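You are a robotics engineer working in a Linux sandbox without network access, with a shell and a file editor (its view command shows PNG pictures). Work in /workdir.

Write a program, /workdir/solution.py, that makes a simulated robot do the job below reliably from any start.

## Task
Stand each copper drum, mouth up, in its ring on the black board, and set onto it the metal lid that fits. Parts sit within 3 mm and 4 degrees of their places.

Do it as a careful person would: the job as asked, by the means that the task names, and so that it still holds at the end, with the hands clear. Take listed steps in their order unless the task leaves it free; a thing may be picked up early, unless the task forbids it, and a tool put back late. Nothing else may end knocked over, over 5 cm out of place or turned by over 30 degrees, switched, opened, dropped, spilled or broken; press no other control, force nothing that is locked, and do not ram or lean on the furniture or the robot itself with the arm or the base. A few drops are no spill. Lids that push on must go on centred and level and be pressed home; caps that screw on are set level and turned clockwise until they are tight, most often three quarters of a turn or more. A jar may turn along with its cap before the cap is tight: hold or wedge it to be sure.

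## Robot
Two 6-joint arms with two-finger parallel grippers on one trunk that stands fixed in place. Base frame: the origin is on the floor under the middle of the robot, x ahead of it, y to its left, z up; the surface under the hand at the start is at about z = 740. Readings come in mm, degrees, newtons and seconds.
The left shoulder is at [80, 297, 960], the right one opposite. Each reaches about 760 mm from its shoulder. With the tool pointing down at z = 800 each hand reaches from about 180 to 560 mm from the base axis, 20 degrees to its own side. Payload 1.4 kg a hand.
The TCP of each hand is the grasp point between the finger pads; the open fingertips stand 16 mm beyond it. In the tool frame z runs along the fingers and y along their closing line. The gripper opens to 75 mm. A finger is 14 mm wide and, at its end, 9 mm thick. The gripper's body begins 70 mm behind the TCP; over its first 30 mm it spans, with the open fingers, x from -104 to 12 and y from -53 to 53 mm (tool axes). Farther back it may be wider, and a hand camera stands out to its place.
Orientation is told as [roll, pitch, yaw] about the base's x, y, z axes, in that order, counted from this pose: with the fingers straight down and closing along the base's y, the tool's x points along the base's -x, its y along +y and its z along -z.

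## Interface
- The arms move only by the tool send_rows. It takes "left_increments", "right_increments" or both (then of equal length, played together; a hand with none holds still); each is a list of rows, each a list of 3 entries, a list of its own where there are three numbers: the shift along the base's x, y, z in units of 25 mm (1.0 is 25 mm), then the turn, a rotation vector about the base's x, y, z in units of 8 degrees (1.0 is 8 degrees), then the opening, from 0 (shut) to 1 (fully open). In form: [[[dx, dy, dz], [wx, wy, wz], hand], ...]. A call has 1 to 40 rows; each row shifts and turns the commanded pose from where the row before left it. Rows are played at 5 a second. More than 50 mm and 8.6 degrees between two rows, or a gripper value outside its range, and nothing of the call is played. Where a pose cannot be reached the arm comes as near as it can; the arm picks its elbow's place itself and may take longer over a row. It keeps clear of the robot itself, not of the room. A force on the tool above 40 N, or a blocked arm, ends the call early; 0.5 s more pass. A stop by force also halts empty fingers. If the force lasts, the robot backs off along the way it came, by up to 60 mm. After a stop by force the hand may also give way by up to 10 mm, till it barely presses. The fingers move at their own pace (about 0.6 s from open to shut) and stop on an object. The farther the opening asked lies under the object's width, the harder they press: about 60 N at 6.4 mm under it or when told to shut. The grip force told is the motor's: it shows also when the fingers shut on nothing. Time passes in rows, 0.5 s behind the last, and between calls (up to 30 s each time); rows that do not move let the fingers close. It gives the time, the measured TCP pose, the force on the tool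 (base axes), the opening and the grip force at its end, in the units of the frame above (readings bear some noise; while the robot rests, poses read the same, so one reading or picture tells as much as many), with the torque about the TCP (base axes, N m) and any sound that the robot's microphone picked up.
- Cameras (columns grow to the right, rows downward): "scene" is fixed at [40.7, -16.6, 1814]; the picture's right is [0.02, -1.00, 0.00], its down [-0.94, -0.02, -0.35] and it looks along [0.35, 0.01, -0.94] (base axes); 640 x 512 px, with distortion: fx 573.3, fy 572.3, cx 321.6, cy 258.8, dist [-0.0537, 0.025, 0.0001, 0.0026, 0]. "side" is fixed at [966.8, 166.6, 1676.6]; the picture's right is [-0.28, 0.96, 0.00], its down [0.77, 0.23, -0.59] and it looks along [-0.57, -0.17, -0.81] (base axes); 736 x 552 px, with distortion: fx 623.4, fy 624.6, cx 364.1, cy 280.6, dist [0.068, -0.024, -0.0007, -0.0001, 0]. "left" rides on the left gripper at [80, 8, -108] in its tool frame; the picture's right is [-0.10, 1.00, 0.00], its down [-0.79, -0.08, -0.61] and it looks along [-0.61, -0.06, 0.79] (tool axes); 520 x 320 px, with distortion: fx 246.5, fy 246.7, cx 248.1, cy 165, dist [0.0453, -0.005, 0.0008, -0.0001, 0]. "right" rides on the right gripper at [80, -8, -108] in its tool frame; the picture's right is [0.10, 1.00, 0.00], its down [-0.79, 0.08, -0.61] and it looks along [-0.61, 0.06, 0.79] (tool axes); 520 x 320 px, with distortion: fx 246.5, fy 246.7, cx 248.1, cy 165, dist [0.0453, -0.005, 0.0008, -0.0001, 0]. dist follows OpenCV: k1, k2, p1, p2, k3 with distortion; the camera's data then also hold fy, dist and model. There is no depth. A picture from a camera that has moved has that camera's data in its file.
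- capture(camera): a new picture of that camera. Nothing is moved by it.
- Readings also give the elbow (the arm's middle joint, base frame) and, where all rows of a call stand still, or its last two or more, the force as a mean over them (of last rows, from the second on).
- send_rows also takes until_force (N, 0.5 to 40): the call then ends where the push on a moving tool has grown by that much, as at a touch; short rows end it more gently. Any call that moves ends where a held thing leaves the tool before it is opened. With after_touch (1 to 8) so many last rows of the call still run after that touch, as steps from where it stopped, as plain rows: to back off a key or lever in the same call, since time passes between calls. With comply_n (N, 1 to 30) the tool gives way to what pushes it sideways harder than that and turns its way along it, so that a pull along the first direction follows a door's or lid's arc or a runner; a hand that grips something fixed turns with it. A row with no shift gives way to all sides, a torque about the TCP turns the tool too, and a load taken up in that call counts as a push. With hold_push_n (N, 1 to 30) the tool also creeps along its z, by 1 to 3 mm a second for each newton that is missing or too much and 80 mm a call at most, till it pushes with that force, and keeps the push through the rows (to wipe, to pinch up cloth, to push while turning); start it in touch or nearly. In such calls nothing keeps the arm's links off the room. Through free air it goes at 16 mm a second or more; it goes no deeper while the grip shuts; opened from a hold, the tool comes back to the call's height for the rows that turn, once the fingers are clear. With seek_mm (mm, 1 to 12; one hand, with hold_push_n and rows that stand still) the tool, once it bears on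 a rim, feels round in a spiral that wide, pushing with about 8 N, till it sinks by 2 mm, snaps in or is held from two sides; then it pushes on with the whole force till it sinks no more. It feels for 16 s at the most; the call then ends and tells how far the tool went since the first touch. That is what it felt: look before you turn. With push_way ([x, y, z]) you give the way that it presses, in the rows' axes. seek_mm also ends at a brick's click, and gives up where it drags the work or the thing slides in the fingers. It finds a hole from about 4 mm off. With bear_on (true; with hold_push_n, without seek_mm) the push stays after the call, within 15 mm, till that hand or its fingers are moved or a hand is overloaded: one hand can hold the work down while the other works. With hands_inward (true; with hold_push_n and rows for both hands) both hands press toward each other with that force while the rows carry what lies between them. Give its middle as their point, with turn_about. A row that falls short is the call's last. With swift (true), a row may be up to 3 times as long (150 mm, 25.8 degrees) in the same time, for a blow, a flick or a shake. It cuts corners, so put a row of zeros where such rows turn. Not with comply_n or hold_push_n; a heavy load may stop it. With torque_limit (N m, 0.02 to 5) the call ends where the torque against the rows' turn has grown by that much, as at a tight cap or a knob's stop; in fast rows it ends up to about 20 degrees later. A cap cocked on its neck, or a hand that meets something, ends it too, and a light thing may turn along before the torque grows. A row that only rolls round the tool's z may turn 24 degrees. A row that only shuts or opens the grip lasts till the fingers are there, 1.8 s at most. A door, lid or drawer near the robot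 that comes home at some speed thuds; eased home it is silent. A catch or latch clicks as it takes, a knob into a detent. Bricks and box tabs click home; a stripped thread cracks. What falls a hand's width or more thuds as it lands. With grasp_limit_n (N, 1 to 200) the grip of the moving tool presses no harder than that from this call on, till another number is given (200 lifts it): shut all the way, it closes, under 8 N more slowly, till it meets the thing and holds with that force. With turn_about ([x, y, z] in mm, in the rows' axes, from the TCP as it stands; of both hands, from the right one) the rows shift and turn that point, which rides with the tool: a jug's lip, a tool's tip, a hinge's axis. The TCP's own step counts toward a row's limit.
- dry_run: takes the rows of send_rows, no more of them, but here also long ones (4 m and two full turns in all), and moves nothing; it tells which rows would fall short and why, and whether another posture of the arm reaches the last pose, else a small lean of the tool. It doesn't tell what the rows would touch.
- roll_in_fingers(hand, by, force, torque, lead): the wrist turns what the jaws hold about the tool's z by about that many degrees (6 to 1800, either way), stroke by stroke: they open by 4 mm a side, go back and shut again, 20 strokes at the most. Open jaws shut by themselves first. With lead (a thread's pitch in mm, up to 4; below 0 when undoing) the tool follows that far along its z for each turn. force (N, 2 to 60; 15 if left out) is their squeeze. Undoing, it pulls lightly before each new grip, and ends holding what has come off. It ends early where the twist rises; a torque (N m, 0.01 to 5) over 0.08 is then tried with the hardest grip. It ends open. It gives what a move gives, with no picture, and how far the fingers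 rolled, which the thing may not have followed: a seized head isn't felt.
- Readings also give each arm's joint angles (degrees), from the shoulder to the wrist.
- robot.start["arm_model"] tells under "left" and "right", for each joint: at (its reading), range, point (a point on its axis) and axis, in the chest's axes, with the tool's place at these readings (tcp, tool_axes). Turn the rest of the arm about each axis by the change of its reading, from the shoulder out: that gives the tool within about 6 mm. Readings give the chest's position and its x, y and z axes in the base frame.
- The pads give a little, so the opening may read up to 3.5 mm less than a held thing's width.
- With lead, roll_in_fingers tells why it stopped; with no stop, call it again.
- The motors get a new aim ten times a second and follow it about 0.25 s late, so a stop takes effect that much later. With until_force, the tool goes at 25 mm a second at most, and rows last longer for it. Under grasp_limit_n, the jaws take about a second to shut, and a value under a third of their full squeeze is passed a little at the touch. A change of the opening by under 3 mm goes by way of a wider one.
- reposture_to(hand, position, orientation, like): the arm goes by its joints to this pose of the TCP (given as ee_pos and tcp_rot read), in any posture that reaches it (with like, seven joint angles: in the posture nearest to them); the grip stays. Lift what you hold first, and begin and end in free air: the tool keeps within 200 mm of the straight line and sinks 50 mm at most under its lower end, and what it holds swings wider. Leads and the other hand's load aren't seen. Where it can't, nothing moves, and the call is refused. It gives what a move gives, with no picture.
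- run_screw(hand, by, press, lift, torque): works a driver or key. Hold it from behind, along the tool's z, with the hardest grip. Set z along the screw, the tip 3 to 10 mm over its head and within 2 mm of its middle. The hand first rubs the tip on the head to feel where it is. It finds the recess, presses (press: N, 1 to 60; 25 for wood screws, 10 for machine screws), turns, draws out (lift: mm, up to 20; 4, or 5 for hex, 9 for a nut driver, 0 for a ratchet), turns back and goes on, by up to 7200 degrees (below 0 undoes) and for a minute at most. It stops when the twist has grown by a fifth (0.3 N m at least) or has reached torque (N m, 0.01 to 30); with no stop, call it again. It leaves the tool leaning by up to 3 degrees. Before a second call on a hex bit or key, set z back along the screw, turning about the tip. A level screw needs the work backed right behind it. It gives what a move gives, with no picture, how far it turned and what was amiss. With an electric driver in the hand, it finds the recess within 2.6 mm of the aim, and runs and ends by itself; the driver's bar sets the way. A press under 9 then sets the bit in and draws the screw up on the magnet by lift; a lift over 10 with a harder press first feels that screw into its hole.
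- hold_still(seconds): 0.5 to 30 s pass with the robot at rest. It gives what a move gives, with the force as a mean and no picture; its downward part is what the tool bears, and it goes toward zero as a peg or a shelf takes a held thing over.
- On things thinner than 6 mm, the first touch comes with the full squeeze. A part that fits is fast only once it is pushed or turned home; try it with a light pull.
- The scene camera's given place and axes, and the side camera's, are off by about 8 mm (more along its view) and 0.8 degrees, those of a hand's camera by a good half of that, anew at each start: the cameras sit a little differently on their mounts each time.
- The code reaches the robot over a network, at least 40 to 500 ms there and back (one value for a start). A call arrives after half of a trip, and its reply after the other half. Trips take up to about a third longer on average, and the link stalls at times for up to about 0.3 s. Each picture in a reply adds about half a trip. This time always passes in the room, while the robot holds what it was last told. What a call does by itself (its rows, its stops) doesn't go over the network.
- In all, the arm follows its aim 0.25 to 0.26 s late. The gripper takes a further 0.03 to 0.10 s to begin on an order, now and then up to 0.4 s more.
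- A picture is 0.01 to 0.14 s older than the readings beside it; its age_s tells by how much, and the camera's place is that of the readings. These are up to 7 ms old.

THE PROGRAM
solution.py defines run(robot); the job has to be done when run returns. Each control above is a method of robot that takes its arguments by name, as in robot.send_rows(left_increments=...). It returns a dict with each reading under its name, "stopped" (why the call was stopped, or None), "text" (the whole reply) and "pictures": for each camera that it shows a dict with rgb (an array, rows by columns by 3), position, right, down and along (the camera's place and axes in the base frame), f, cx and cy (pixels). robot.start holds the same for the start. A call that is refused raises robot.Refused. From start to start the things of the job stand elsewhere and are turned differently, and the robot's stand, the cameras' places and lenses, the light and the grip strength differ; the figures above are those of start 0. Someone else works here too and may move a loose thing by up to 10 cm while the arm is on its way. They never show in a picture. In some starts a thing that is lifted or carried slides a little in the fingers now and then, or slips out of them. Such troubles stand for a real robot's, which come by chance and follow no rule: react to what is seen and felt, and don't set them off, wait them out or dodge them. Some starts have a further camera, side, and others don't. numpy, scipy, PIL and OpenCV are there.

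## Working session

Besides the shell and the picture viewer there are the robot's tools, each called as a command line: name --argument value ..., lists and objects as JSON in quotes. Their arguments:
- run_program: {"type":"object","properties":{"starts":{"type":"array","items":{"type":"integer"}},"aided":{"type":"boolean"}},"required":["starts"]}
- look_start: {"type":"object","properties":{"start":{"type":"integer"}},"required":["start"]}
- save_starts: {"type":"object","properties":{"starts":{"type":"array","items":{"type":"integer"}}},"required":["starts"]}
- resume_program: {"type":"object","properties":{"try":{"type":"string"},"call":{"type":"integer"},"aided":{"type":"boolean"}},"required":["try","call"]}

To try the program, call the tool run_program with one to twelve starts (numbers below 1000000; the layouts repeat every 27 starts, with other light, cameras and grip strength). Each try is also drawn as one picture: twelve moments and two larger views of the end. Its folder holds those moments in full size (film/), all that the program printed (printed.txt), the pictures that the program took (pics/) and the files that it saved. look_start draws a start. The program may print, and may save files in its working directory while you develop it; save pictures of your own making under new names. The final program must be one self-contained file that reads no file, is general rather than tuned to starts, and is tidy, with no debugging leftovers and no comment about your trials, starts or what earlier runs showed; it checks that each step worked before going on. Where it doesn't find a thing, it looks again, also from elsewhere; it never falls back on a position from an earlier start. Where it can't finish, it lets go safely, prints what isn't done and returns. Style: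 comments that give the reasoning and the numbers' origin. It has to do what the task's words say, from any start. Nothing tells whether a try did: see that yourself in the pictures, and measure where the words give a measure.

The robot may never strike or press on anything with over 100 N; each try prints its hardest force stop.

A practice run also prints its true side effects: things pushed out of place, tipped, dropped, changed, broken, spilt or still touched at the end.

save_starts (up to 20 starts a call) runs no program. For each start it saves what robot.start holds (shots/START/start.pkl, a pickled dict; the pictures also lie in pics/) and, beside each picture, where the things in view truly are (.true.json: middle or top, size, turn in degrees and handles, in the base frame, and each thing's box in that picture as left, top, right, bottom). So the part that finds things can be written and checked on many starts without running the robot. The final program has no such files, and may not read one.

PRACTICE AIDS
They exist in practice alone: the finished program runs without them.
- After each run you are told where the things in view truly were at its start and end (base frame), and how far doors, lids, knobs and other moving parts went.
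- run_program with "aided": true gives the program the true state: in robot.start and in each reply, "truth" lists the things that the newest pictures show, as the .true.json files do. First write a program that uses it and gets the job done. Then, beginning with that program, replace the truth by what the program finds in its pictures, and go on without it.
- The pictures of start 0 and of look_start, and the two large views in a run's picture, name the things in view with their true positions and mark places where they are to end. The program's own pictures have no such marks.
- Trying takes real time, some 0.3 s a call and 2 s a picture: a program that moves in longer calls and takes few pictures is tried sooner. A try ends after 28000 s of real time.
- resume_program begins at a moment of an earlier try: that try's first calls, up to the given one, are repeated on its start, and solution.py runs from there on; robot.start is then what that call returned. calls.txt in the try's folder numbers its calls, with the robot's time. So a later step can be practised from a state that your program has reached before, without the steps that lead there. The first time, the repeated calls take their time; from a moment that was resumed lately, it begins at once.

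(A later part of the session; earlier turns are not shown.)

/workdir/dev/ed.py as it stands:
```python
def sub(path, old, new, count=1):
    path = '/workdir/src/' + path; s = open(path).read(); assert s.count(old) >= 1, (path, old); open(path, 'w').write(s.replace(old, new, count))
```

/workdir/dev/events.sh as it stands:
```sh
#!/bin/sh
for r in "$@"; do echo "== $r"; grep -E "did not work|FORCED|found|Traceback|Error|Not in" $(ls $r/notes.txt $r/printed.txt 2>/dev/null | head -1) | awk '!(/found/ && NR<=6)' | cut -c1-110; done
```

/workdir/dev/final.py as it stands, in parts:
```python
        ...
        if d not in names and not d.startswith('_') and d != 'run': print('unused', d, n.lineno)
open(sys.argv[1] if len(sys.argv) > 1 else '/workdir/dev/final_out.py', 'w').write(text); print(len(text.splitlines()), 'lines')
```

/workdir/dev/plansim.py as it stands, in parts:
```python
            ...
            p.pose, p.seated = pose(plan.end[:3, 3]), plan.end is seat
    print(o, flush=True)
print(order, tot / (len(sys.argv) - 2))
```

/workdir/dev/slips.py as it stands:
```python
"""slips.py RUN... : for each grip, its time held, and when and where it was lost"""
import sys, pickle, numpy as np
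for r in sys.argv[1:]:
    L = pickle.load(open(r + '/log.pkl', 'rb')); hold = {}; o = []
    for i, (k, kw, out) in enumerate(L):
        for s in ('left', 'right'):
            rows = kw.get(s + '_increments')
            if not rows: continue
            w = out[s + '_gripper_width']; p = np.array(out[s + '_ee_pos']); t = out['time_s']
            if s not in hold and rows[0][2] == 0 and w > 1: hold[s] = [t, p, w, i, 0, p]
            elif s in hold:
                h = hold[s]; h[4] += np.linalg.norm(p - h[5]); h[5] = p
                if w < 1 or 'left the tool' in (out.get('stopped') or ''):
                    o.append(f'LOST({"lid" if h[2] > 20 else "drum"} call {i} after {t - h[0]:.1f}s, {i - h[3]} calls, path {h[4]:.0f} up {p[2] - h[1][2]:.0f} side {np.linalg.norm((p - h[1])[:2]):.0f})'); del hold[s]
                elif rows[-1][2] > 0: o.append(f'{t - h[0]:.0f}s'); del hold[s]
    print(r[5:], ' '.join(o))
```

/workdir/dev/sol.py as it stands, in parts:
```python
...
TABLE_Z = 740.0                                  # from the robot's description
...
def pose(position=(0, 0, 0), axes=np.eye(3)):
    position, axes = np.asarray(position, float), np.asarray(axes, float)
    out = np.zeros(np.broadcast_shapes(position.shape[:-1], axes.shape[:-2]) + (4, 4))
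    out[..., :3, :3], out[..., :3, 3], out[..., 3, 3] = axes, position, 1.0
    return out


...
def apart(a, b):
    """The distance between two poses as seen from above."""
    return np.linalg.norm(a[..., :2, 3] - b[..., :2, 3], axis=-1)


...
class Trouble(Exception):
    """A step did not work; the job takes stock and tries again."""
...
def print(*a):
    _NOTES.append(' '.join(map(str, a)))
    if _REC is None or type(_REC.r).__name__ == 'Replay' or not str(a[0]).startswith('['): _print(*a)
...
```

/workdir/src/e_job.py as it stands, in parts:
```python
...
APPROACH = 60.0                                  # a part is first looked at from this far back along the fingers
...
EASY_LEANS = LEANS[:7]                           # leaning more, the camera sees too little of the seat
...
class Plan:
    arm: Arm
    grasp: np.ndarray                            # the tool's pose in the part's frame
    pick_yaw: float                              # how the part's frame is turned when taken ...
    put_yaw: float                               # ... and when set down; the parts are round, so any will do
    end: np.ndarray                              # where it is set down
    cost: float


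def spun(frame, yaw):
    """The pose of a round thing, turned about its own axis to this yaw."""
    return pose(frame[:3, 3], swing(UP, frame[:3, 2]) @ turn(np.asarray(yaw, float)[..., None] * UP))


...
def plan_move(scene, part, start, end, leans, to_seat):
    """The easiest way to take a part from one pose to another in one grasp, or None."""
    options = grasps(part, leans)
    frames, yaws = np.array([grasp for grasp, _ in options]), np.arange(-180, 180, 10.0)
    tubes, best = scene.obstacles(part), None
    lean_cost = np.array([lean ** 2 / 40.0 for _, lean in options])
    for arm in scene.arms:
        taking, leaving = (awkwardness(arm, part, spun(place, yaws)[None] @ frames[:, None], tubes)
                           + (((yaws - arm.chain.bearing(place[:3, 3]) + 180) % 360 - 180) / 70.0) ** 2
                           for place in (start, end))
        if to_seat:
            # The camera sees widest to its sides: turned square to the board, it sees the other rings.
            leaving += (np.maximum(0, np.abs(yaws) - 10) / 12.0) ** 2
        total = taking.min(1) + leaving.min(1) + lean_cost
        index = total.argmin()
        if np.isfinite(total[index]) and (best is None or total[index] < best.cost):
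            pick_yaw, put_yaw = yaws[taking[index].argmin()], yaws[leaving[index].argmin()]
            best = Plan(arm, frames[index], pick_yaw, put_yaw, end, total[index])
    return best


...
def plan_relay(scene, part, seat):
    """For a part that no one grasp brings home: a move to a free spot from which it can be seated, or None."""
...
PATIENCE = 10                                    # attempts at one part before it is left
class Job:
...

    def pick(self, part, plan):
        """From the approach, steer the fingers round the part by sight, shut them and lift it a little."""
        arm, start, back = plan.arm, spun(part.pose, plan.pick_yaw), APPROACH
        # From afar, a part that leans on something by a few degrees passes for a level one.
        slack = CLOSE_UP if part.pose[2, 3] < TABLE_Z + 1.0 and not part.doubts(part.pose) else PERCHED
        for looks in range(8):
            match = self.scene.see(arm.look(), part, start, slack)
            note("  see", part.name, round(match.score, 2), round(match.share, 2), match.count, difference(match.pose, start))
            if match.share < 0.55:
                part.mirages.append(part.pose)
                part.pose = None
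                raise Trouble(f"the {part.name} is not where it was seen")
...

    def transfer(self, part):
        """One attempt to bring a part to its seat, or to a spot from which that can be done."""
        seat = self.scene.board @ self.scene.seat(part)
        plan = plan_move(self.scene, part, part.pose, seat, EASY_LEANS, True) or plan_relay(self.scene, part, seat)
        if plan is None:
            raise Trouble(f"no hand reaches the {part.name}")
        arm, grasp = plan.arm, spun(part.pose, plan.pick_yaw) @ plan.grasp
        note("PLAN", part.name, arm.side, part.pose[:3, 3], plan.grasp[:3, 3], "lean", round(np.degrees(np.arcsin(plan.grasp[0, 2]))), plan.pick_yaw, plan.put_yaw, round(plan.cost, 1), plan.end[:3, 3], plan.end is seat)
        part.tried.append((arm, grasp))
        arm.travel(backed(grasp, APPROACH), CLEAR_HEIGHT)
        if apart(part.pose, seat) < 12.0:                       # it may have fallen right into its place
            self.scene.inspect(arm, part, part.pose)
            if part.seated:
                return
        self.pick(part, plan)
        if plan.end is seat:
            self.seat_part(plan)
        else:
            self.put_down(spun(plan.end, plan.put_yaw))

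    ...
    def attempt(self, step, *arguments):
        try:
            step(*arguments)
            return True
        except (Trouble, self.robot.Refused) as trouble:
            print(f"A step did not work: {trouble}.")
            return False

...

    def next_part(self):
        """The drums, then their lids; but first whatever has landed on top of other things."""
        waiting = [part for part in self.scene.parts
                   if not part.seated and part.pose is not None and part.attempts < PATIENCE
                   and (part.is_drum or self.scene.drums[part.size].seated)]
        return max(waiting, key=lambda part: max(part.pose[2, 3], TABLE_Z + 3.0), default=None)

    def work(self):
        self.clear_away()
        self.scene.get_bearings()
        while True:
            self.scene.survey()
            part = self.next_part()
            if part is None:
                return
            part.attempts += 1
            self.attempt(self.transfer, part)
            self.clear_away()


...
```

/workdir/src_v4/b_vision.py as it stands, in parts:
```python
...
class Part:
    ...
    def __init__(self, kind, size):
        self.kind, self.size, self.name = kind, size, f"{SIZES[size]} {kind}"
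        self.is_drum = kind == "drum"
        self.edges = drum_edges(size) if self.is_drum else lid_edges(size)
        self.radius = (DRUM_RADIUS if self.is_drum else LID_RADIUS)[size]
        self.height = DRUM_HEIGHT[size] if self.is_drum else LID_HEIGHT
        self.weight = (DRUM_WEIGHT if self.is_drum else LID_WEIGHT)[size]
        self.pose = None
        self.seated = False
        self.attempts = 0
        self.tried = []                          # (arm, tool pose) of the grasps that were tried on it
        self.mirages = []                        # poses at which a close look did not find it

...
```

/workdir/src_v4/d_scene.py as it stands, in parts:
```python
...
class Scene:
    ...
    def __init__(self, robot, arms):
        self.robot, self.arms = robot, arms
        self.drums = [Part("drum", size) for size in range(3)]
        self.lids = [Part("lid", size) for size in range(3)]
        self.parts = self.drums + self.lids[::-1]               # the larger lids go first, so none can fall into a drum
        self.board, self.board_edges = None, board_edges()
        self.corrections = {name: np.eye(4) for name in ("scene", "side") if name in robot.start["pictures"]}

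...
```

```bash
cd /workdir && sed -i 's/, flush=True//' dev/plansim.py; export OMP_NUM_THREADS=1
(python3 dev/plansim.py smllms $(seq 0 26) > /tmp/a.txt 2>&1 & python3 dev/plansim.py lmslsm $(seq 0 26) > /tmp/b.txt 2>&1; wait); cat /tmp/a.txt /tmp/b.txt
```

```text
 0 | s l c0 w0 8>8 | m l c0 w-20 26>20 | l r c3 w0 18>18 | L r c3 w80 32>29 | M r c0 w-40 36>22 | S r c5 w0 31>31
 1 | s l c0 w40 14>12 | m l c9 w-40 32>24 | l r c2 w20 18>10 | L r c4 w100 33>24 | M r c0 w0 36>36 | S r c2 w0 36>36
 2 | s l c0 w40 12>10 | m* l c31 w0 0>0 | m r c2 w40 40>32 | l r c1 w0 18>18 | L r c4 w100 40>34 | M r c0 w-60 45>21 | S r c1 w0 34>34
 3 | s l c0 w0 10>10 | m l c0 w0 33>33 | l l c9 w0 16>16 | L r c2 w60 30>27 | M r c2 w0 40>40 | S* l c54 w0 0>0 | S l c0 w60 38>25
 4 | s l c0 w0 8>8 | m* l c2 w0 0>0 | m r c2 w40 39>27 | l r c1 w0 17>17 | L r c2 w-40 41>36 | M r c0 w-100 77>32 | S r c1 w0 26>26
 5 | s l c0 w0 8>8 | m* l c23 w0 0>0 | m r c0 w20 29>21 | l r c0 w0 18>18 | L r c7 w100 32>22 | M r c2 w0 36>36 | S r c0 w-40 26>17
 6 | s r c1 w60 15>11 | m r c7 w-40 45>37 | l r c0 w0 14>14 | L r c6 w0 32>32 | M r c0 w-80 59>24 | S r c0 w-60 22>13
 7 | s l c0 w0 10>10 | m* l c31 w0 0>0 | m r c0 w20 33>22 | l r c0 w0 13>13 | L* r c16 w0 0>0 | L r c0 w-40 45>41 | M r c0 w-40 43>29 | S r c0 w-60 43>15
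 8 | s l c0 w0 12>12 | m l c9 w-20 35>28 | l r c1 w20 17>10 | L r c48 w60 32>29 | M r c0 w-80 58>31 | S r c0 w0 35>35
 9 | s l c0 w60 12>9 | m* l c1 w0 0>0 | m r c1 w40 39>28 | l r c1 w0 18>18 | L r c10 w120 32>19 | M r c2 w0 36>36 | S r c1 w0 26>26
10 | s l c2 w0 13>13 | m* l c2 w0 2>2 | m r c2 w0 40>40 | l r c11 w0 13>13 | L* r c23 w0 0>0 | L r c0 w-20 51>49 | M r c1 w0 43>43 | S r c3 w0 47>47
11 | s l c0 w0 9>9 | m* l c31 w0 0>0 | m r c2 w40 39>27 | l r c1 w20 13>9 | L* r c23 w0 0>0 | L r c0 w60 42>39 | M r c0 w0 41>41 | S r c1 w0 23>23
12 | s l c0 w60 15>12 | m l c8 w0 18>18 | l r c0 w0 12>12 | L r c10 w120 28>22 | M r c0 w-80 52>22 | S r c0 w-20 23>17
13 | s l c1 w60 11>8 | m r c3 w-20 30>24 | l r c0 w0 18>18 | L r c2 w140 33>18 | M r c0 w-60 45>21 | S r c0 w-80 26>12
14 | s l c0 w0 10>10 | m* l c31 w0 0>0 | m r c1 w40 39>28 | l r c1 w0 12>12 | L* r c31 w0 0>0 | L r c2 w60 40>34 | M r c2 w0 35>35 | S r c1 w0 25>25
15 | s r c0 w0 12>12 | m* l c0 w0 0>0 | m r c1 w40 39>28 | l r c1 w0 18>18 | L r c5 w120 40>19 | M r c0 w-100 69>24 | S r c1 w0 26>26
16 | s l c1 w60 11>8 | m l c16 w-40 35>24 | l r c0 w0 18>18 | L r c0 w120 38>20 | M r c0 w-60 41>21 | S r c0 w-80 25>12
17 | s l c0 w-20 17>16 | m* l c0 w0 0>0 | m r c2 w0 40>40 | l r c5 w0 17>17 | L* r c51 w0 0>0 | L r c6 w0 47>47 | M r c1 w0 44>44 | S r c10 w0 22>22
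18 | s l c0 w-20 10>8 | m l c0 w0 20>20 | l r c3 w0 18>18 | L r c0 w-60 40>33 | M r c0 w-60 36>17 | S r c5 w0 31>31
19 | s l c0 w40 11>9 | m l c20 w-60 33>23 | l r c1 w0 18>18 | L r c9 w80 33>28 | M r c0 w-60 51>24 | S r c1 w0 34>34
20 | s l c1 w0 8>8 | m r c3 w-20 31>25 | l r c0 w0 11>11 | L r c2 w40 33>29 | M r c0 w-100 43>20 | S r c0 w-80 26>10
21 | s r c0 w0 13>13 | m* l c0 w0 0>0 | m r c1 w40 39>28 | l r c1 w0 14>14 | L r c1 w-20 42>40 | M r c0 w-20 46>40 | S r c1 w0 25>25
22 | s l c1 w80 11>6 | m l c16 w-20 25>19 | l r c0 w0 15>15 | L r c26 w0 25>25 | M r c0 w-20 37>28 | S r c0 w-80 26>11
23 | s l c1 w0 12>12 | m r c10 w20 31>26 | l r c2 w0 17>17 | L r c6 w0 36>36 | M r c0 w-60 59>43 | S r c1 w0 35>35
24 | s l c0 w80 11>7 | m l c10 w-40 32>21 | l r c0 w0 15>15 | L r c2 w80 32>28 | M r c0 w-60 51>22 | S r c0 w0 23>23
25 | s l c0 w0 8>8 | m l c8 w-40 33>23 | l r c1 w0 17>17 | L r c0 w100 40>30 | M r c0 w-80 43>18 | S r c0 w0 28>28
26 | s l c0 w60 13>9 | m* l c16 w0 0>0 | m r c4 w0 38>38 | l r c1 w20 14>10 | L r c2 w80 29>25 | M r c0 w-80 41>24 | S r c0 w-20 27>19
smllms [49.9 38.6 28.6]
 0 | l r c2 w-40 22>12 | m l c0 w20 8>7 | s l c0 w80 8>5 | L r c3 w80 32>29 | S r c5 w-20 30>21 | M r c0 w-40 36>18
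 1 | l r c2 w20 11>10 | m l c2 w0 7>7 | s l c0 w80 14>8 | L r c4 w100 33>24 | S r c2 w0 35>35 | M r c0 w0 36>36
 2 | l r c1 w-20 19>14 | m* l c31 w0 0>0 | m r c1 w0 14>14 | s l c0 w60 12>9 | L r c4 w100 40>34 | S r c1 w0 32>32 | M r c0 w-60 45>18
 3 | l l c3 w0 12>12 | m l c0 w20 12>10 | s l c0 w100 10>4 | L r c2 w60 30>27 | S* l c54 w0 0>0 | S l c0 w60 38>25 | M r c2 w0 40>40
 4 | l r c1 w-20 19>14 | m* l c2 w0 0>0 | m r c1 w20 17>15 | s l c0 w0 8>8 | L r c2 w-40 41>36 | S r c1 w0 25>25 | M r c0 w-100 77>30
 5 | l r c0 w-20 18>13 | m* l c23 w0 0>0 | m r c0 w40 15>8 | s l c0 w0 8>8 | L r c7 w100 32>22 | S r c0 w-40 25>17 | M r c2 w0 36>36
 6 | l r c0 w-20 15>13 | m r c2 w0 9>9 | s l c1 w60 15>13 | L r c6 w0 32>32 | S r c0 w-60 21>13 | M r c0 w-140 59>9
 7 | l r c0 w0 13>13 | m* l c31 w0 0>0 | m r c1 w80 11>7 | s l c0 w0 10>10 | L* r c16 w0 0>0 | L r c0 w-40 45>41 | S r c0 w-60 41>15 | M r c0 w-40 43>25
 8 | l r c1 w0 11>11 | m l c3 w0 11>11 | s l c0 w60 12>9 | L r c48 w60 32>29 | S r c0 w0 34>34 | M r c0 w-80 58>17
 9 | l r c1 w-20 19>14 | m* l c1 w0 0>0 | m r c1 w20 16>12 | s l c0 w0 12>12 | L r c10 w120 32>19 | S r c1 w0 25>25 | M r c2 w0 36>36
10 | l r c11 w0 11>11 | m* r c23 w0 14>14 | m r c0 w-40 53>47 | s l c2 w0 13>13 | L* r c23 w0 0>0 | L r c0 w-20 51>49 | S r c3 w0 44>44 | M r c1 w0 43>43
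11 | l r c1 w20 11>9 | m* l c31 w0 0>0 | m r c0 w0 13>13 | s l c0 w0 9>9 | L* r c23 w0 0>0 | L r c0 w60 42>39 | S r c1 w0 22>22 | M r c0 w0 41>41
12 | l r c0 w0 11>11 | m l c3 w0 9>9 | s l c0 w60 15>12 | L r c10 w120 28>22 | S r c0 w-20 22>17 | M r c0 w-120 52>10
13 | l r c0 w-20 16>13 | m r c4 w0 8>8 | s l c1 w80 11>7 | L r c2 w140 33>18 | S r c0 w-80 25>12 | M r c0 w-120 45>9
14 | l r c1 w0 11>11 | m* l c31 w0 0>0 | m r c1 w0 12>12 | s l c0 w0 10>10 | L* r c31 w0 0>0 | L r c2 w60 40>34 | S r c1 w0 24>24 | M r c2 w0 35>35
15 | l r c1 w-20 18>13 | m* l c0 w0 0>0 | m r c1 w60 17>7 | s r c0 w20 13>12 | L r c5 w120 40>19 | S r c1 w0 25>25 | M r c0 w-100 69>24
16 | l r c0 w-20 17>13 | m l c16 w0 7>7 | s l c1 w60 11>8 | L r c0 w120 38>20 | S r c0 w-80 24>12 | M r c0 w-100 41>10
17 | l r c5 w0 11>11 | medium drum NONE | s l c0 w-20 17>16 | L* r c51 w0 0>0 | L r c6 w0 47>47 | S r c10 w0 18>18 | M r c10 w0 8>8
18 | l l c2 w-20 15>15 | m l c0 w40 11>7 | s l c0 w80 8>5 | L r c0 w-60 40>33 | S r c5 w-20 30>21 | M r c0 w-80 36>11
19 | l r c1 w-20 19>14 | m l c15 w0 7>7 | s l c0 w60 11>8 | L r c9 w80 33>28 | S r c1 w0 32>32 | M r c0 w-60 51>24
20 | l r c0 w20 10>10 | m r c3 w0 8>8 | s l c1 w0 8>8 | L r c2 w40 33>29 | S r c0 w-80 25>10 | M r c0 w-100 43>10
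21 | l r c1 w-20 16>13 | m* l c0 w0 0>0 | m r c2 w0 14>14 | s r c0 w20 14>12 | L r c1 w-20 42>40 | S r c1 w0 25>25 | M r c0 w-20 46>40
22 | l r c0 w-20 14>13 | m l c16 w0 6>6 | s l c1 w80 11>6 | L r c26 w0 25>25 | S r c0 w-80 25>11 | M r c0 w-80 37>12
23 | l r c2 w0 11>11 | m r c5 w0 15>15 | s l c0 w0 12>12 | L r c6 w0 36>36 | S r c1 w0 34>34 | M r c0 w-60 59>43
24 | l r c0 w-20 14>13 | m l c4 w0 7>7 | s l c0 w80 11>7 | L r c2 w80 32>28 | S r c0 w-20 22>18 | M r c0 w-100 51>11
25 | l r c1 w-20 15>14 | m l c1 w0 7>7 | s l c0 w80 8>5 | L r c0 w100 40>30 | S r c0 w0 27>27 | M r c0 w-100 43>10
26 | l r c1 w20 11>10 | m* l c16 w0 0>0 | m r c1 w0 15>15 | s l c0 w80 13>7 | L r c2 w80 29>25 | S r c0 w-20 26>18 | M r c0 w-80 41>12
lmslsm [42.4 30.4 27.3]
```

```bash
cd /workdir && export OMP_NUM_THREADS=1
(python3 dev/plansim.py lsmlms $(seq 0 26) > /tmp/a.txt 2>&1 ; wait); sed 's/| L.*//' /tmp/a.txt
```

```text
 0 | l r c2 w-40 22>12 | s l c0 w0 8>8 | m l c6 w0 9>9 
 1 | l r c2 w20 11>10 | s l c0 w60 14>10 | m l c9 w0 8>8 
 2 | l r c1 w-20 19>14 | s l c0 w40 12>10 | m* l c31 w0 0>0 | m r c8 w40 40>27 
 3 | l l c3 w0 12>12 | s l c0 w0 10>10 | m l c7 w0 16>16 
 4 | l r c1 w-20 19>14 | s l c0 w0 8>8 | m* l c2 w0 0>0 | m r c7 w40 40>28 
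 5 | l r c0 w-20 18>13 | s l c0 w0 8>8 | m* l c23 w0 0>0 | m r c7 w0 33>33 
 6 | l r c0 w-20 15>13 | s r c1 w60 15>11 | m r c7 w20 11>8 
 7 | l r c0 w0 13>13 | s l c0 w0 10>10 | m* l c31 w0 0>0 | m r c7 w0 35>35 
 8 | l r c1 w0 11>11 | s l c0 w0 12>12 | m l c9 w0 13>13 
 9 | l r c1 w-20 19>14 | s l c0 w60 12>9 | m* l c1 w0 0>0 | m r c7 w40 39>27 
10 | l r c11 w0 11>11 | s l c2 w0 13>13 | m* l c2 w0 2>2 | m r c8 w0 39>39 
11 | l r c1 w20 11>9 | s l c0 w0 9>9 | m* l c31 w0 0>0 | m r c7 w40 40>27 
12 | l r c0 w0 11>11 | s l c0 w60 15>12 | m l c8 w0 14>14 
13 | l r c0 w-20 16>13 | s l c1 w60 11>8 | m r c9 w0 13>13 
14 | l r c1 w0 11>11 | s l c0 w0 10>10 | m* l c31 w0 0>0 | m r c7 w40 39>27 
15 | l r c1 w-20 18>13 | s r c0 w0 12>12 | m* l c0 w0 0>0 | m r c7 w40 39>27 
16 | l r c0 w-20 17>13 | s l c1 w60 11>8 | m l c16 w0 8>8 
17 | l r c5 w0 11>11 | s l c0 w-20 17>16 | m* l c0 w0 0>0 | m r c8 w0 40>40 
18 | l l c2 w-20 15>15 | s l c0 w-20 10>8 | m l c6 w20 17>9 
19 | l r c1 w-20 19>14 | s l c0 w40 11>9 | m l c20 w0 7>7 
20 | l r c0 w20 10>10 | s l c1 w0 8>8 | m r c9 w20 13>8 
21 | l r c1 w-20 16>13 | s r c0 w0 13>13 | m* l c0 w0 0>0 | m r c7 w40 39>27 
22 | l r c0 w-20 14>13 | s l c1 w80 11>6 | m l c16 w0 7>7 
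23 | l r c2 w0 11>11 | s l c1 w0 12>12 | m r c13 w0 32>32 
24 | l r c0 w-20 14>13 | s l c0 w80 11>7 | m l c10 w0 7>7 
25 | l r c1 w-20 15>14 | s l c0 w0 8>8 | m l c8 w0 7>7 
26 | l r c1 w20 11>10 | s l c0 w80 13>7 | m* l c16 w0 0>0 | m r c7 w0 15>15 
lsmlms [46.  35.4 32. ]
```

```bash
cd /workdir && rm -r src && cp -r src_v4 src && cat > /tmp/e.py <<'EOF'
import sys; sys.path.insert(0, '/workdir/dev')
from ed import sub
sub('d_scene.py', '''        self.parts = self.drums + self.lids[::-1]               # the larger lids go first, so none can fall into a drum
''', '''        # The larger go first: that clears the way for the others, and no lid is carried over a wider open drum.
        self.parts = self.drums[::-1] + self.lids[::-1]
''')
sub('e_job.py', '''    def transfer(self, part):
        """One attempt to bring a part to its seat, or to a spot from which that can be done."""
        seat = self.scene.board @ self.scene.seat(part)
        plan = plan_move(self.scene, part, part.pose, seat, EASY_LEANS, True) or plan_relay(self.scene, part, seat)
        if plan is None:
            raise Trouble(f"no hand reaches the {part.name}")
        arm, grasp = plan.arm, spun(part.pose, plan.pick_yaw) @ plan.grasp
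''', '''    def transfer(self, plan):
        """One attempt to bring a part to its seat, or to a spot from which that can be done."""
        arm, part = plan.arm, plan.part
        grasp = spun(part.pose, plan.pick_yaw) @ plan.grasp
''')
sub('e_job.py', '''plan.end[:3, 3], plan.end is seat)''', '''plan.end[:3, 3], plan.to_seat)''')
sub('e_job.py', '''        if apart(part.pose, seat) < 12.0:                       # it may have fallen right into its place
''', '''        if plan.to_seat and apart(part.pose, plan.end) < 12.0:  # it may have fallen right into its place
''')
sub('e_job.py', '''        self.pick(part, plan)
        if plan.end is seat:
''', '''        self.pick(plan)
        if plan.to_seat:
''')
sub('e_job.py', '''    def pick(self, part, plan):
        """From the approach, steer the fingers round the part by sight, shut them and lift it a little."""
        arm, start, back = plan.arm, spun(part.pose, plan.pick_yaw), APPROACH
''', '''    def pick(self, plan):
        """From the approach, steer the fingers round the part by sight, shut them and lift it a little."""
        arm, part = plan.arm, plan.part
        start, back = spun(part.pose, plan.pick_yaw), APPROACH
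''')
sub('e_job.py', '''    arm: Arm
    grasp''', '''    arm: Arm
    part: Part
    grasp''')
sub('e_job.py', '''    end: np.ndarray                              # where it is set down
''', '''    end: np.ndarray                              # where it is set down ...
    to_seat: bool                                # ... and whether that is its seat, or a spot on the way
''')
sub('e_job.py', '''Plan(arm, frames[index], pick_yaw, put_yaw, end, total[index])''', '''Plan(arm, part, frames[index], pick_yaw, put_yaw, end, to_seat, total[index])''')
sub('e_job.py', '''    def next_part(self):
        """The drums, then their lids; but first whatever has landed on top of other things."""
        waiting = [part for part in self.scene.parts
                   if not part.seated and part.pose is not None and part.attempts < PATIENCE
                   and (part.is_drum or self.scene.drums[part.size].seated)]
        return max(waiting, key=lambda part: max(part.pose[2, 3], TABLE_Z + 3.0), default=None)
''', '''    def next_plan(self):
        """The drums, then their lids; but first whatever has landed on top of other things.
        A part for which there is no room yet waits until another has gone."""
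        scene = self.scene
        waiting = [part for part in scene.parts
                   if not part.seated and part.pose is not None and len(part.tried) < PATIENCE
                   and (part.is_drum or scene.drums[part.size].seated)]
        for part in sorted(waiting, key=lambda part: -max(part.pose[2, 3], TABLE_Z + 3.0)):
            seat = scene.board @ scene.seat(part)
            plan = plan_move(scene, part, part.pose, seat, EASY_LEANS, True) or plan_relay(scene, part, seat)
            if plan:
                return plan
            print(f"No hand can take the {part.name} from where it is.")
        return None
''')
sub('e_job.py', '''            part = self.next_part()
            if part is None:
                return
            part.attempts += 1
            self.attempt(self.transfer, part)
''', '''            plan = self.next_plan()
            if plan is None:
                return
            self.attempt(self.transfer, plan)
''')
sub('b_vision.py', '''        self.attempts = 0
''', '')
EOF
python3 /tmp/e.py && ./build.sh && python3 dev/final.py; grep -n "attempts" src/*
```

```text
1374 lines
src/e_job.py:119:PATIENCE = 10                                    # attempts at one part before it is left
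```

run_program --starts '[1026,1027,1028,1029,1030,1036,1043,1034,1033]'

```text
start 1026: the program ran to its end; ended at 429 s after 246 calls; force stops 0; side effects: none; picture: runs/017_start1026/film.png
truly, at the start (base frame, mm): small sample drum middle [364.0, 347.0, 766.0], turned -102.0 degrees; small sample lid middle [494.0, -105.0, 764.0], turned -90.0 degrees; medium sample drum middle [527.0, 267.0, 770.0], turned 7.0 degrees; medium sample lid middle [439.0, -393.0, 764.0], turned 138.0 degrees; large sample drum middle [505.0, 37.0, 774.0], turned -90.0 degrees; large sample lid middle [569.0, -285.0, 764.0], turned -172.0 degrees
truly, at the end (base frame, mm): small sample drum middle [338.0, 107.0, 774.0], turned -123.0 degrees; small sample lid middle [337.0, 106.0, 817.0], turned -130.0 degrees; medium sample drum middle [338.0, -18.0, 778.0], turned -14.0 degrees; medium sample lid middle [338.0, -17.0, 825.0], turned 158.0 degrees; large sample drum middle [336.0, -158.0, 782.0], turned -19.0 degrees; large sample lid middle [337.0, -158.0, 833.0], turned -62.0 degrees
A step did not work: the medium drum is not where it was seen.
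All drums stand in their rings with their lids on.
cpu 60.300714085

start 1027: the program ran to its end; ended at 470 s after 235 calls; force stops 0; side effects: none; picture: runs/017_start1027/film.png
truly, at the start (base frame, mm): small sample drum middle [407.0, 167.0, 766.0], turned -22.0 degrees; small sample lid middle [521.0, -221.0, 764.0], turned -93.0 degrees; medium sample drum middle [591.0, 182.0, 770.0], turned 120.0 degrees; medium sample lid middle [441.0, -513.0, 764.0], turned -27.0 degrees; large sample drum middle [540.0, -37.0, 774.0], turned -82.0 degrees; large sample lid middle [576.0, -395.0, 764.0], turned -132.0 degrees
truly, at the end (base frame, mm): small sample drum middle [372.0, -2.0, 774.0], turned -14.0 degrees; small sample lid middle [371.0, -1.0, 817.0], turned -143.0 degrees; medium sample drum middle [372.0, -124.0, 778.0], turned 71.0 degrees; medium sample lid middle [372.0, -124.0, 825.0], turned 13.0 degrees; large sample drum middle [372.0, -262.0, 782.0], turned -12.0 degrees; large sample lid middle [372.0, -263.0, 833.0], turned -2.0 degrees
A step did not work: the medium drum is not where it was seen.
All drums stand in their rings with their lids on.
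cpu 64.832661896

start 1028: the program ran to its end; ended at 429 s after 244 calls; force stops 0; side effects: none; picture: runs/017_start1028/film.png
truly, at the start (base frame, mm): small sample drum middle [401.0, 163.0, 766.0], turned -171.0 degrees; small sample lid middle [529.0, -211.0, 764.0], turned -90.0 degrees; medium sample drum middle [648.0, 117.0, 770.0], turned -51.0 degrees; medium sample lid middle [415.0, -504.0, 764.0], turned 103.0 degrees; large sample drum middle [540.0, -69.0, 774.0], turned -90.0 degrees; large sample lid middle [571.0, -392.0, 764.0], turned -107.0 degrees
truly, at the end (base frame, mm): small sample drum middle [373.0, 0.0, 774.0], turned -162.0 degrees; small sample lid middle [373.0, 0.0, 817.0], turned -90.0 degrees; medium sample drum middle [374.0, -125.0, 778.0], turned -153.0 degrees; medium sample lid middle [373.0, -125.0, 825.0], turned 143.0 degrees; large sample drum middle [373.0, -264.0, 782.0], turned -19.0 degrees; large sample lid middle [374.0, -263.0, 833.0], turned 163.0 degrees
All drums stand in their rings with their lids on.
cpu 58.451700412

start 1029: the program ran to its end; ended at 399 s after 241 calls; force stops 0; side effects: none; picture: runs/017_start1029/film.png
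truly, at the start (base frame, mm): small sample drum middle [392.0, 364.0, 766.0], turned -174.0 degrees; small sample lid middle [556.0, -94.0, 764.0], turned -74.0 degrees; medium sample drum middle [538.0, 221.0, 770.0], turned -89.0 degrees; medium sample lid middle [346.0, -369.0, 764.0], turned -65.0 degrees; large sample drum middle [563.0, 95.0, 774.0], turned -77.0 degrees; large sample lid middle [557.0, -338.0, 764.0], turned -117.0 degrees
truly, at the end (base frame, mm): small sample drum middle [372.0, 142.0, 774.0], turned 166.0 degrees; small sample lid middle [373.0, 141.0, 817.0], turned -83.0 degrees; medium sample drum middle [372.0, 17.0, 778.0], turned 168.0 degrees; medium sample lid middle [372.0, 17.0, 825.0], turned -44.0 degrees; large sample drum middle [373.0, -121.0, 782.0], turned -127.0 degrees; large sample lid middle [373.0, -122.0, 833.0], turned -17.0 degrees
A step did not work: the medium drum is not where it was seen.
All drums stand in their rings with their lids on.
cpu 54.976064955

start 1030: the program ran to its end; ended at 452 s after 268 calls; force stops 0; side effects: none; picture: runs/017_start1030/film.png
truly, at the start (base frame, mm): small sample drum middle [369.0, 172.0, 766.0], turned 67.0 degrees; small sample lid middle [529.0, -282.0, 764.0], turned -90.0 degrees; medium sample drum middle [566.0, 95.0, 770.0], turned -40.0 degrees; medium sample lid middle [341.0, -466.0, 764.0], turned 135.0 degrees; large sample drum middle [542.0, -136.0, 774.0], turned -96.0 degrees; large sample lid middle [524.0, -490.0, 764.0], turned -45.0 degrees
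truly, at the end (base frame, mm): small sample drum middle [371.0, -72.0, 774.0], turned 76.0 degrees; small sample lid middle [371.0, -72.0, 817.0], turned -139.0 degrees; medium sample drum middle [372.0, -197.0, 778.0], turned -61.0 degrees; medium sample lid middle [372.0, -196.0, 825.0], turned 175.0 degrees; large sample drum middle [374.0, -333.0, 782.0], turned -65.0 degrees; large sample lid middle [373.0, -333.0, 833.0], turned -135.0 degrees
All drums stand in their rings with their lids on.
cpu 64.973682763

start 1036: the program ran to its end; ended at 510 s after 281 calls; force stops 0; side effects: none; picture: runs/017_start1036/film.png
truly, at the start (base frame, mm): small sample drum middle [412.0, 110.0, 766.0], turned 70.0 degrees; small sample lid middle [565.0, -318.0, 764.0], turned -90.0 degrees; medium sample drum middle [549.0, 51.0, 770.0], turned -51.0 degrees; medium sample lid middle [404.0, -633.0, 764.0], turned -57.0 degrees; large sample drum middle [604.0, -124.0, 774.0], turned -76.0 degrees; large sample lid middle [595.0, -515.0, 764.0], turned 147.0 degrees
truly, at the end (base frame, mm): small sample drum middle [409.0, -106.0, 774.0], turned -57.0 degrees; small sample lid middle [408.0, -107.0, 817.0], turned 22.0 degrees; medium sample drum middle [407.0, -232.0, 778.0], turned -130.0 degrees; medium sample lid middle [407.0, -232.0, 825.0], turned -70.0 degrees; large sample drum middle [408.0, -368.0, 782.0], turned -148.0 degrees; large sample lid middle [409.0, -369.0, 833.0], turned -105.0 degrees
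All drums stand in their rings with their lids on.
cpu 63.751061320999995

start 1043: the program ran to its end; ended at 626 s after 284 calls; force stops 0; side effects: none; picture: runs/017_start1043/film.png
truly, at the start (base frame, mm): small sample drum middle [361.0, 68.0, 766.0], turned 175.0 degrees; small sample lid middle [599.0, -349.0, 764.0], turned -76.0 degrees; medium sample drum middle [515.0, 113.0, 770.0], turned -49.0 degrees; medium sample lid middle [464.0, -573.0, 764.0], turned 9.0 degrees; large sample drum middle [589.0, -106.0, 774.0], turned -117.0 degrees; large sample lid middle [666.0, -520.0, 764.0], turned -45.0 degrees
truly, at the end (base frame, mm): small sample drum middle [409.0, -107.0, 774.0], turned 103.0 degrees; small sample lid middle [408.0, -106.0, 817.0], turned -47.0 degrees; medium sample drum middle [409.0, -231.0, 778.0], turned -160.0 degrees; medium sample lid middle [408.0, -231.0, 825.0], turned 139.0 degrees; large sample drum middle [409.0, -370.0, 782.0], turned 101.0 degrees; large sample lid middle [410.0, -369.0, 833.0], turned -135.0 degrees
All drums stand in their rings with their lids on.
cpu 72.290185606

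start 1034: the program ran to its end; ended at 392 s after 216 calls; force stops 0; side effects: none; picture: runs/017_start1034/film.png
truly, at the start (base frame, mm): small sample drum middle [393.0, 164.0, 766.0], turned 144.0 degrees; small sample lid middle [498.0, -278.0, 764.0], turned 92.0 degrees; medium sample drum middle [536.0, 79.0, 770.0], turned -98.0 degrees; medium sample lid middle [394.0, -445.0, 764.0], turned 57.0 degrees; large sample drum middle [540.0, -70.0, 774.0], turned -90.0 degrees; large sample lid middle [615.0, -418.0, 764.0], turned -155.0 degrees
truly, at the end (base frame, mm): small sample drum middle [373.0, -2.0, 774.0], turned 152.0 degrees; small sample lid middle [373.0, -1.0, 817.0], turned 82.0 degrees; medium sample drum middle [374.0, -125.0, 778.0], turned -118.0 degrees; medium sample lid middle [374.0, -124.0, 825.0], turned 87.0 degrees; large sample drum middle [373.0, -263.0, 782.0], turned 178.0 degrees; large sample lid middle [373.0, -263.0, 833.0], turned 65.0 degrees
All drums stand in their rings with their lids on.
cpu 47.042679718

start 1033: the program ran to its end; ended at 542 s after 283 calls; force stops 0; side effects: none; picture: runs/017_start1033/film.png
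truly, at the start (base frame, mm): small sample drum middle [375.0, 111.0, 766.0], turned 113.0 degrees; small sample lid middle [459.0, -360.0, 765.0], turned 148.0 degrees; medium sample drum middle [603.0, 10.0, 770.0], turned -131.0 degrees; medium sample lid middle [357.0, -625.0, 764.0], turned -140.0 degrees; large sample drum middle [520.0, -162.0, 774.0], turned -69.0 degrees; large sample lid middle [571.0, -539.0, 764.0], turned -23.0 degrees
truly, at the end (base frame, mm): small sample drum middle [338.0, -107.0, 774.0], turned 132.0 degrees; small sample lid middle [337.0, -106.0, 817.0], turned -176.0 degrees; medium sample drum middle [338.0, -231.0, 778.0], turned 170.0 degrees; medium sample lid middle [339.0, -231.0, 825.0], turned -80.0 degrees; large sample drum middle [337.0, -368.0, 782.0], turned -130.0 degrees; large sample lid middle [337.0, -369.0, 833.0], turned -30.0 degrees
A step did not work: the large lid is not to be seen in the hand.
All drums stand in their rings with their lids on.
cpu 72.20763497600001
```

```bash
cd /workdir && ls runs/017_start1026; cat runs/017_start1026/printed.txt | cut -c1-200; grep -h INSPECT runs/017_*/notes.txt | cut -c10-110; dev/events.sh runs/017_*; python3 dev/slips.py runs/017_*
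```

```text
calls.txt
film
film.png
log.pkl
notes.txt
pics
plays.pkl
printed.txt
solution.py
A step did not work: the medium drum is not where it was seen.
All drums stand in their rings with their lids on.
cpu 60.300714085
]   INSPECT large drum 0.81 [-1.  -0.7 -0.4] 0.1 at [ 335.6 -158.7  748. ]
]   INSPECT medium drum 0.91 [0.8 0.7 0.2] 0.0 at [336.7 -20.1 748. ]
]   INSPECT small drum 0.89 [1.3 1.2 0.6] 0.2 at [337.7 104.5 748. ]
]   INSPECT large lid 0.92 [ 0.4 -0.  -0.4] 0.1 at [ 335.1 -159.2  809. ]
]   INSPECT medium lid 0.92 [ 0.7  1.3 -0.1] 0.2 at [337.2 -19.7 801. ]
]   INSPECT small lid 0.89 [-0.4  0.1 -0.1] 0.3 at [338.5 105.2 793. ]
]   INSPECT large drum 0.83 [-0.1  1.3 -0.3] 0.4 at [ 373.6 -268.   748. ]
]   INSPECT medium drum 0.81 [0.1 1.6 0.7] 0.7 at [ 375.4 -129.4  748. ]
]   INSPECT small drum 0.81 [-0.1 -0.9  0.7] 0.7 at [377.1  -4.8 748. ]
]   INSPECT large lid 0.86 [-0.3  0.3  0.3] 0.7 at [ 373.5 -267.3  809. ]
]   INSPECT medium lid 0.92 [-0.5 -0.3  0.4] 0.3 at [ 375.5 -128.5  801. ]
]   INSPECT small lid 0.92 [-1.  -0.4 -0.3] 0.1 at [377.   -5.4 793. ]
]   INSPECT large drum 0.82 [ 0.6 -0.6 -0.2] 0.1 at [ 379.6 -266.3  748. ]
]   INSPECT medium drum 0.9 [1.4 0.4 0.6] 0.3 at [ 381.  -127.7  748. ]
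]   INSPECT small drum 0.86 [0.7 0.3 0.4] 0.2 at [382.3  -3.1 748. ]
]   INSPECT large lid 0.91 [ 0.6  0.5 -0.1] 0.3 at [ 380.  -266.6  809. ]
]   INSPECT medium lid 0.92 [ 0.1  0.1 -0. ] 0.0 at [ 381.9 -127.4  801. ]
]   INSPECT small lid 0.93 [ 0.4  0.3 -0.3] 0.2 at [382.7  -2.9 793. ]
]   INSPECT large drum 0.81 [1.2 0.4 0.2] 0.2 at [ 364.3 -125.5  748. ]
]   INSPECT medium drum 0.85 [-0.4  0.3  0.3] 0.2 at [365.4  13.1 748. ]
]   INSPECT small drum 0.87 [-0.4  1.1  1.1] 0.6 at [366.4 137.6 748. ]
]   INSPECT large lid 0.92 [-0.1 -0.2 -0.5] 0.2 at [ 365.  -125.3  809. ]
]   INSPECT medium lid 0.92 [-0.7  0.1  0.4] 0.2 at [365.2  13.2 801. ]
]   INSPECT small lid 0.92 [ 1.4  0.1 -0.5] 0.5 at [366.1 138.3 793. ]
]   INSPECT large drum 0.72 [1.5 0.8 0.1] 0.1 at [ 374.5 -333.1  748. ]
]   INSPECT medium drum 0.89 [-0.4 -0.9  0.6] 0.2 at [ 373.6 -194.5  748. ]
]   INSPECT small drum 0.86 [-1.  -0.4  0.5] 0.3 at [372.7 -69.9 748. ]
]   INSPECT large lid 0.91 [-0.2  0.9 -0. ] 0.2 at [ 375.4 -332.6  809. ]
]   INSPECT medium lid 0.92 [-0.1  0.5  0.1] 0.3 at [ 373.3 -195.   801. ]
]   INSPECT small lid 0.92 [-1.3 -0.2 -0. ] 0.2 at [372.1 -70.1 793. ]
]   INSPECT large drum 0.83 [0.4 1.3 0.1] 0.2 at [ 339.7 -365.5  748. ]
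]   INSPECT medium drum 0.91 [ 1.3 -0.2  0.4] 0.3 at [ 339.2 -226.9  748. ]
]   INSPECT small drum 0.81 [ 0.9 -0.9  0.7] 0.3 at [ 338.7 -102.3  748. ]
]   INSPECT large lid 0.84 [-0.1  0.2 -0.3] 0.4 at [ 340.  -364.7  809. ]
]   INSPECT medium lid 0.92 [ 1.3 -0.2 -0.2] 0.2 at [ 340. -227.  801.]
]   INSPECT small lid 0.92 [-0.5  0.8 -0.3] 0.2 at [ 339.2 -102.9  793. ]
]   INSPECT large drum 0.81 [1.1 0.5 0.3] 0.1 at [ 369.8 -266.2  748. ]
]   INSPECT medium drum 0.86 [1.5 0.1 0.3] 0.2 at [ 369.8 -127.6  748. ]
]   INSPECT small drum 0.89 [ 0.3 -1.   0.5] 0.3 at [369.8  -3.  748. ]
]   INSPECT large lid 0.82 [-0.1  0.3 -0.3] 0.5 at [ 370.5 -265.9  809. ]
]   INSPECT medium lid 0.92 [0.2 1.3 0. ] 0.1 at [ 370.7 -127.5  801. ]
]   INSPECT small lid 0.92 [ 0.3  0.4 -0.3] 0.3 at [370.   -3.6 793. ]
]   INSPECT large drum 0.77 [0.1 1.5 0.6] 0.2 at [ 410.  -374.1  748. ]
]   INSPECT medium drum 0.9 [ 0.  -1.   0.2] 0.2 at [ 411.  -235.5  748. ]
]   INSPECT small drum 0.91 [1.  0.4 0.7] 0.5 at [ 411.8 -110.9  748. ]
]   INSPECT large lid 0.89 [ 0.9  0.  -0.1] 0.1 at [ 410.1 -373.2  809. ]
]   INSPECT medium lid 0.92 [-0.4  0.1  0.1] 0.2 at [ 411.  -236.1  801. ]
]   INSPECT small lid 0.91 [-0.2 -0.5 -0.2] 0.1 at [ 412.4 -110.7  793. ]
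]   INSPECT large drum 0.77 [ 1.6 -1.   0.1] 0.2 at [ 415.1 -364.   748. ]
]   INSPECT medium drum 0.88 [1.  0.1 0.5] 0.2 at [ 412.5 -225.4  748. ]
]   INSPECT small drum 0.85 [ 0.8 -0.4  0.7] 0.3 at [ 410.2 -100.8  748. ]
]   INSPECT large lid 0.92 [ 0.8  0.7 -0.1] 0.0 at [ 416.  -364.6  809. ]
]   INSPECT medium lid 0.93 [-0.6  0.2  0.2] 0.1 at [ 413.1 -225.3  801. ]
]   INSPECT small lid 0.89 [ 0.3  0.8 -0.4] 0.2 at [ 410.7 -101.1  793. ]
== runs/017_start1026
A step did not work: the medium drum is not where it was seen.
[ 74 p 26]   found medium drum 0.82 [513.  335.7 740. ] 0.0
== runs/017_start1027
A step did not work: the medium drum is not where it was seen.
[ 80 p 30]   found medium drum 0.89 [570.8 101.4 740. ] 0.0
== runs/017_start1028
== runs/017_start1029
A step did not work: the medium drum is not where it was seen.
[ 74 p 26]   found medium drum 0.87 [594.5 158.4 740. ] 0.0
== runs/017_start1030
== runs/017_start1033
A step did not work: the large lid is not to be seen in the hand.
[193 p 61]   found large lid 0.94 [ 454.6 -516.8  740. ] 0.0
== runs/017_start1034
== runs/017_start1036
== runs/017_start1043
[ 96 p 29]   found medium drum 0.94 [491.   21.7 740. ] 0.0
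017_start1026 28s 23s 30s 40s 33s 19s
017_start1027 46s 23s 28s 31s 25s 31s
017_start1028 20s 21s 35s 17s 22s 23s 22s
017_start1029 29s 26s 17s 26s 29s 28s
017_start1030 30s 17s 33s 33s 19s 22s 34s
017_start1033 24s 20s 23s 29s 15s LOST(lid call 184 after 2.0s, 1 calls, path 34 up 34 side 2) 19s 31s 29s
017_start1034 26s 21s 18s 28s 29s 26s
017_start1036 34s 18s 25s 22s 13s 29s 21s 24s
017_start1043 27s 24s 29s 41s 28s 32s 31s 22s
```

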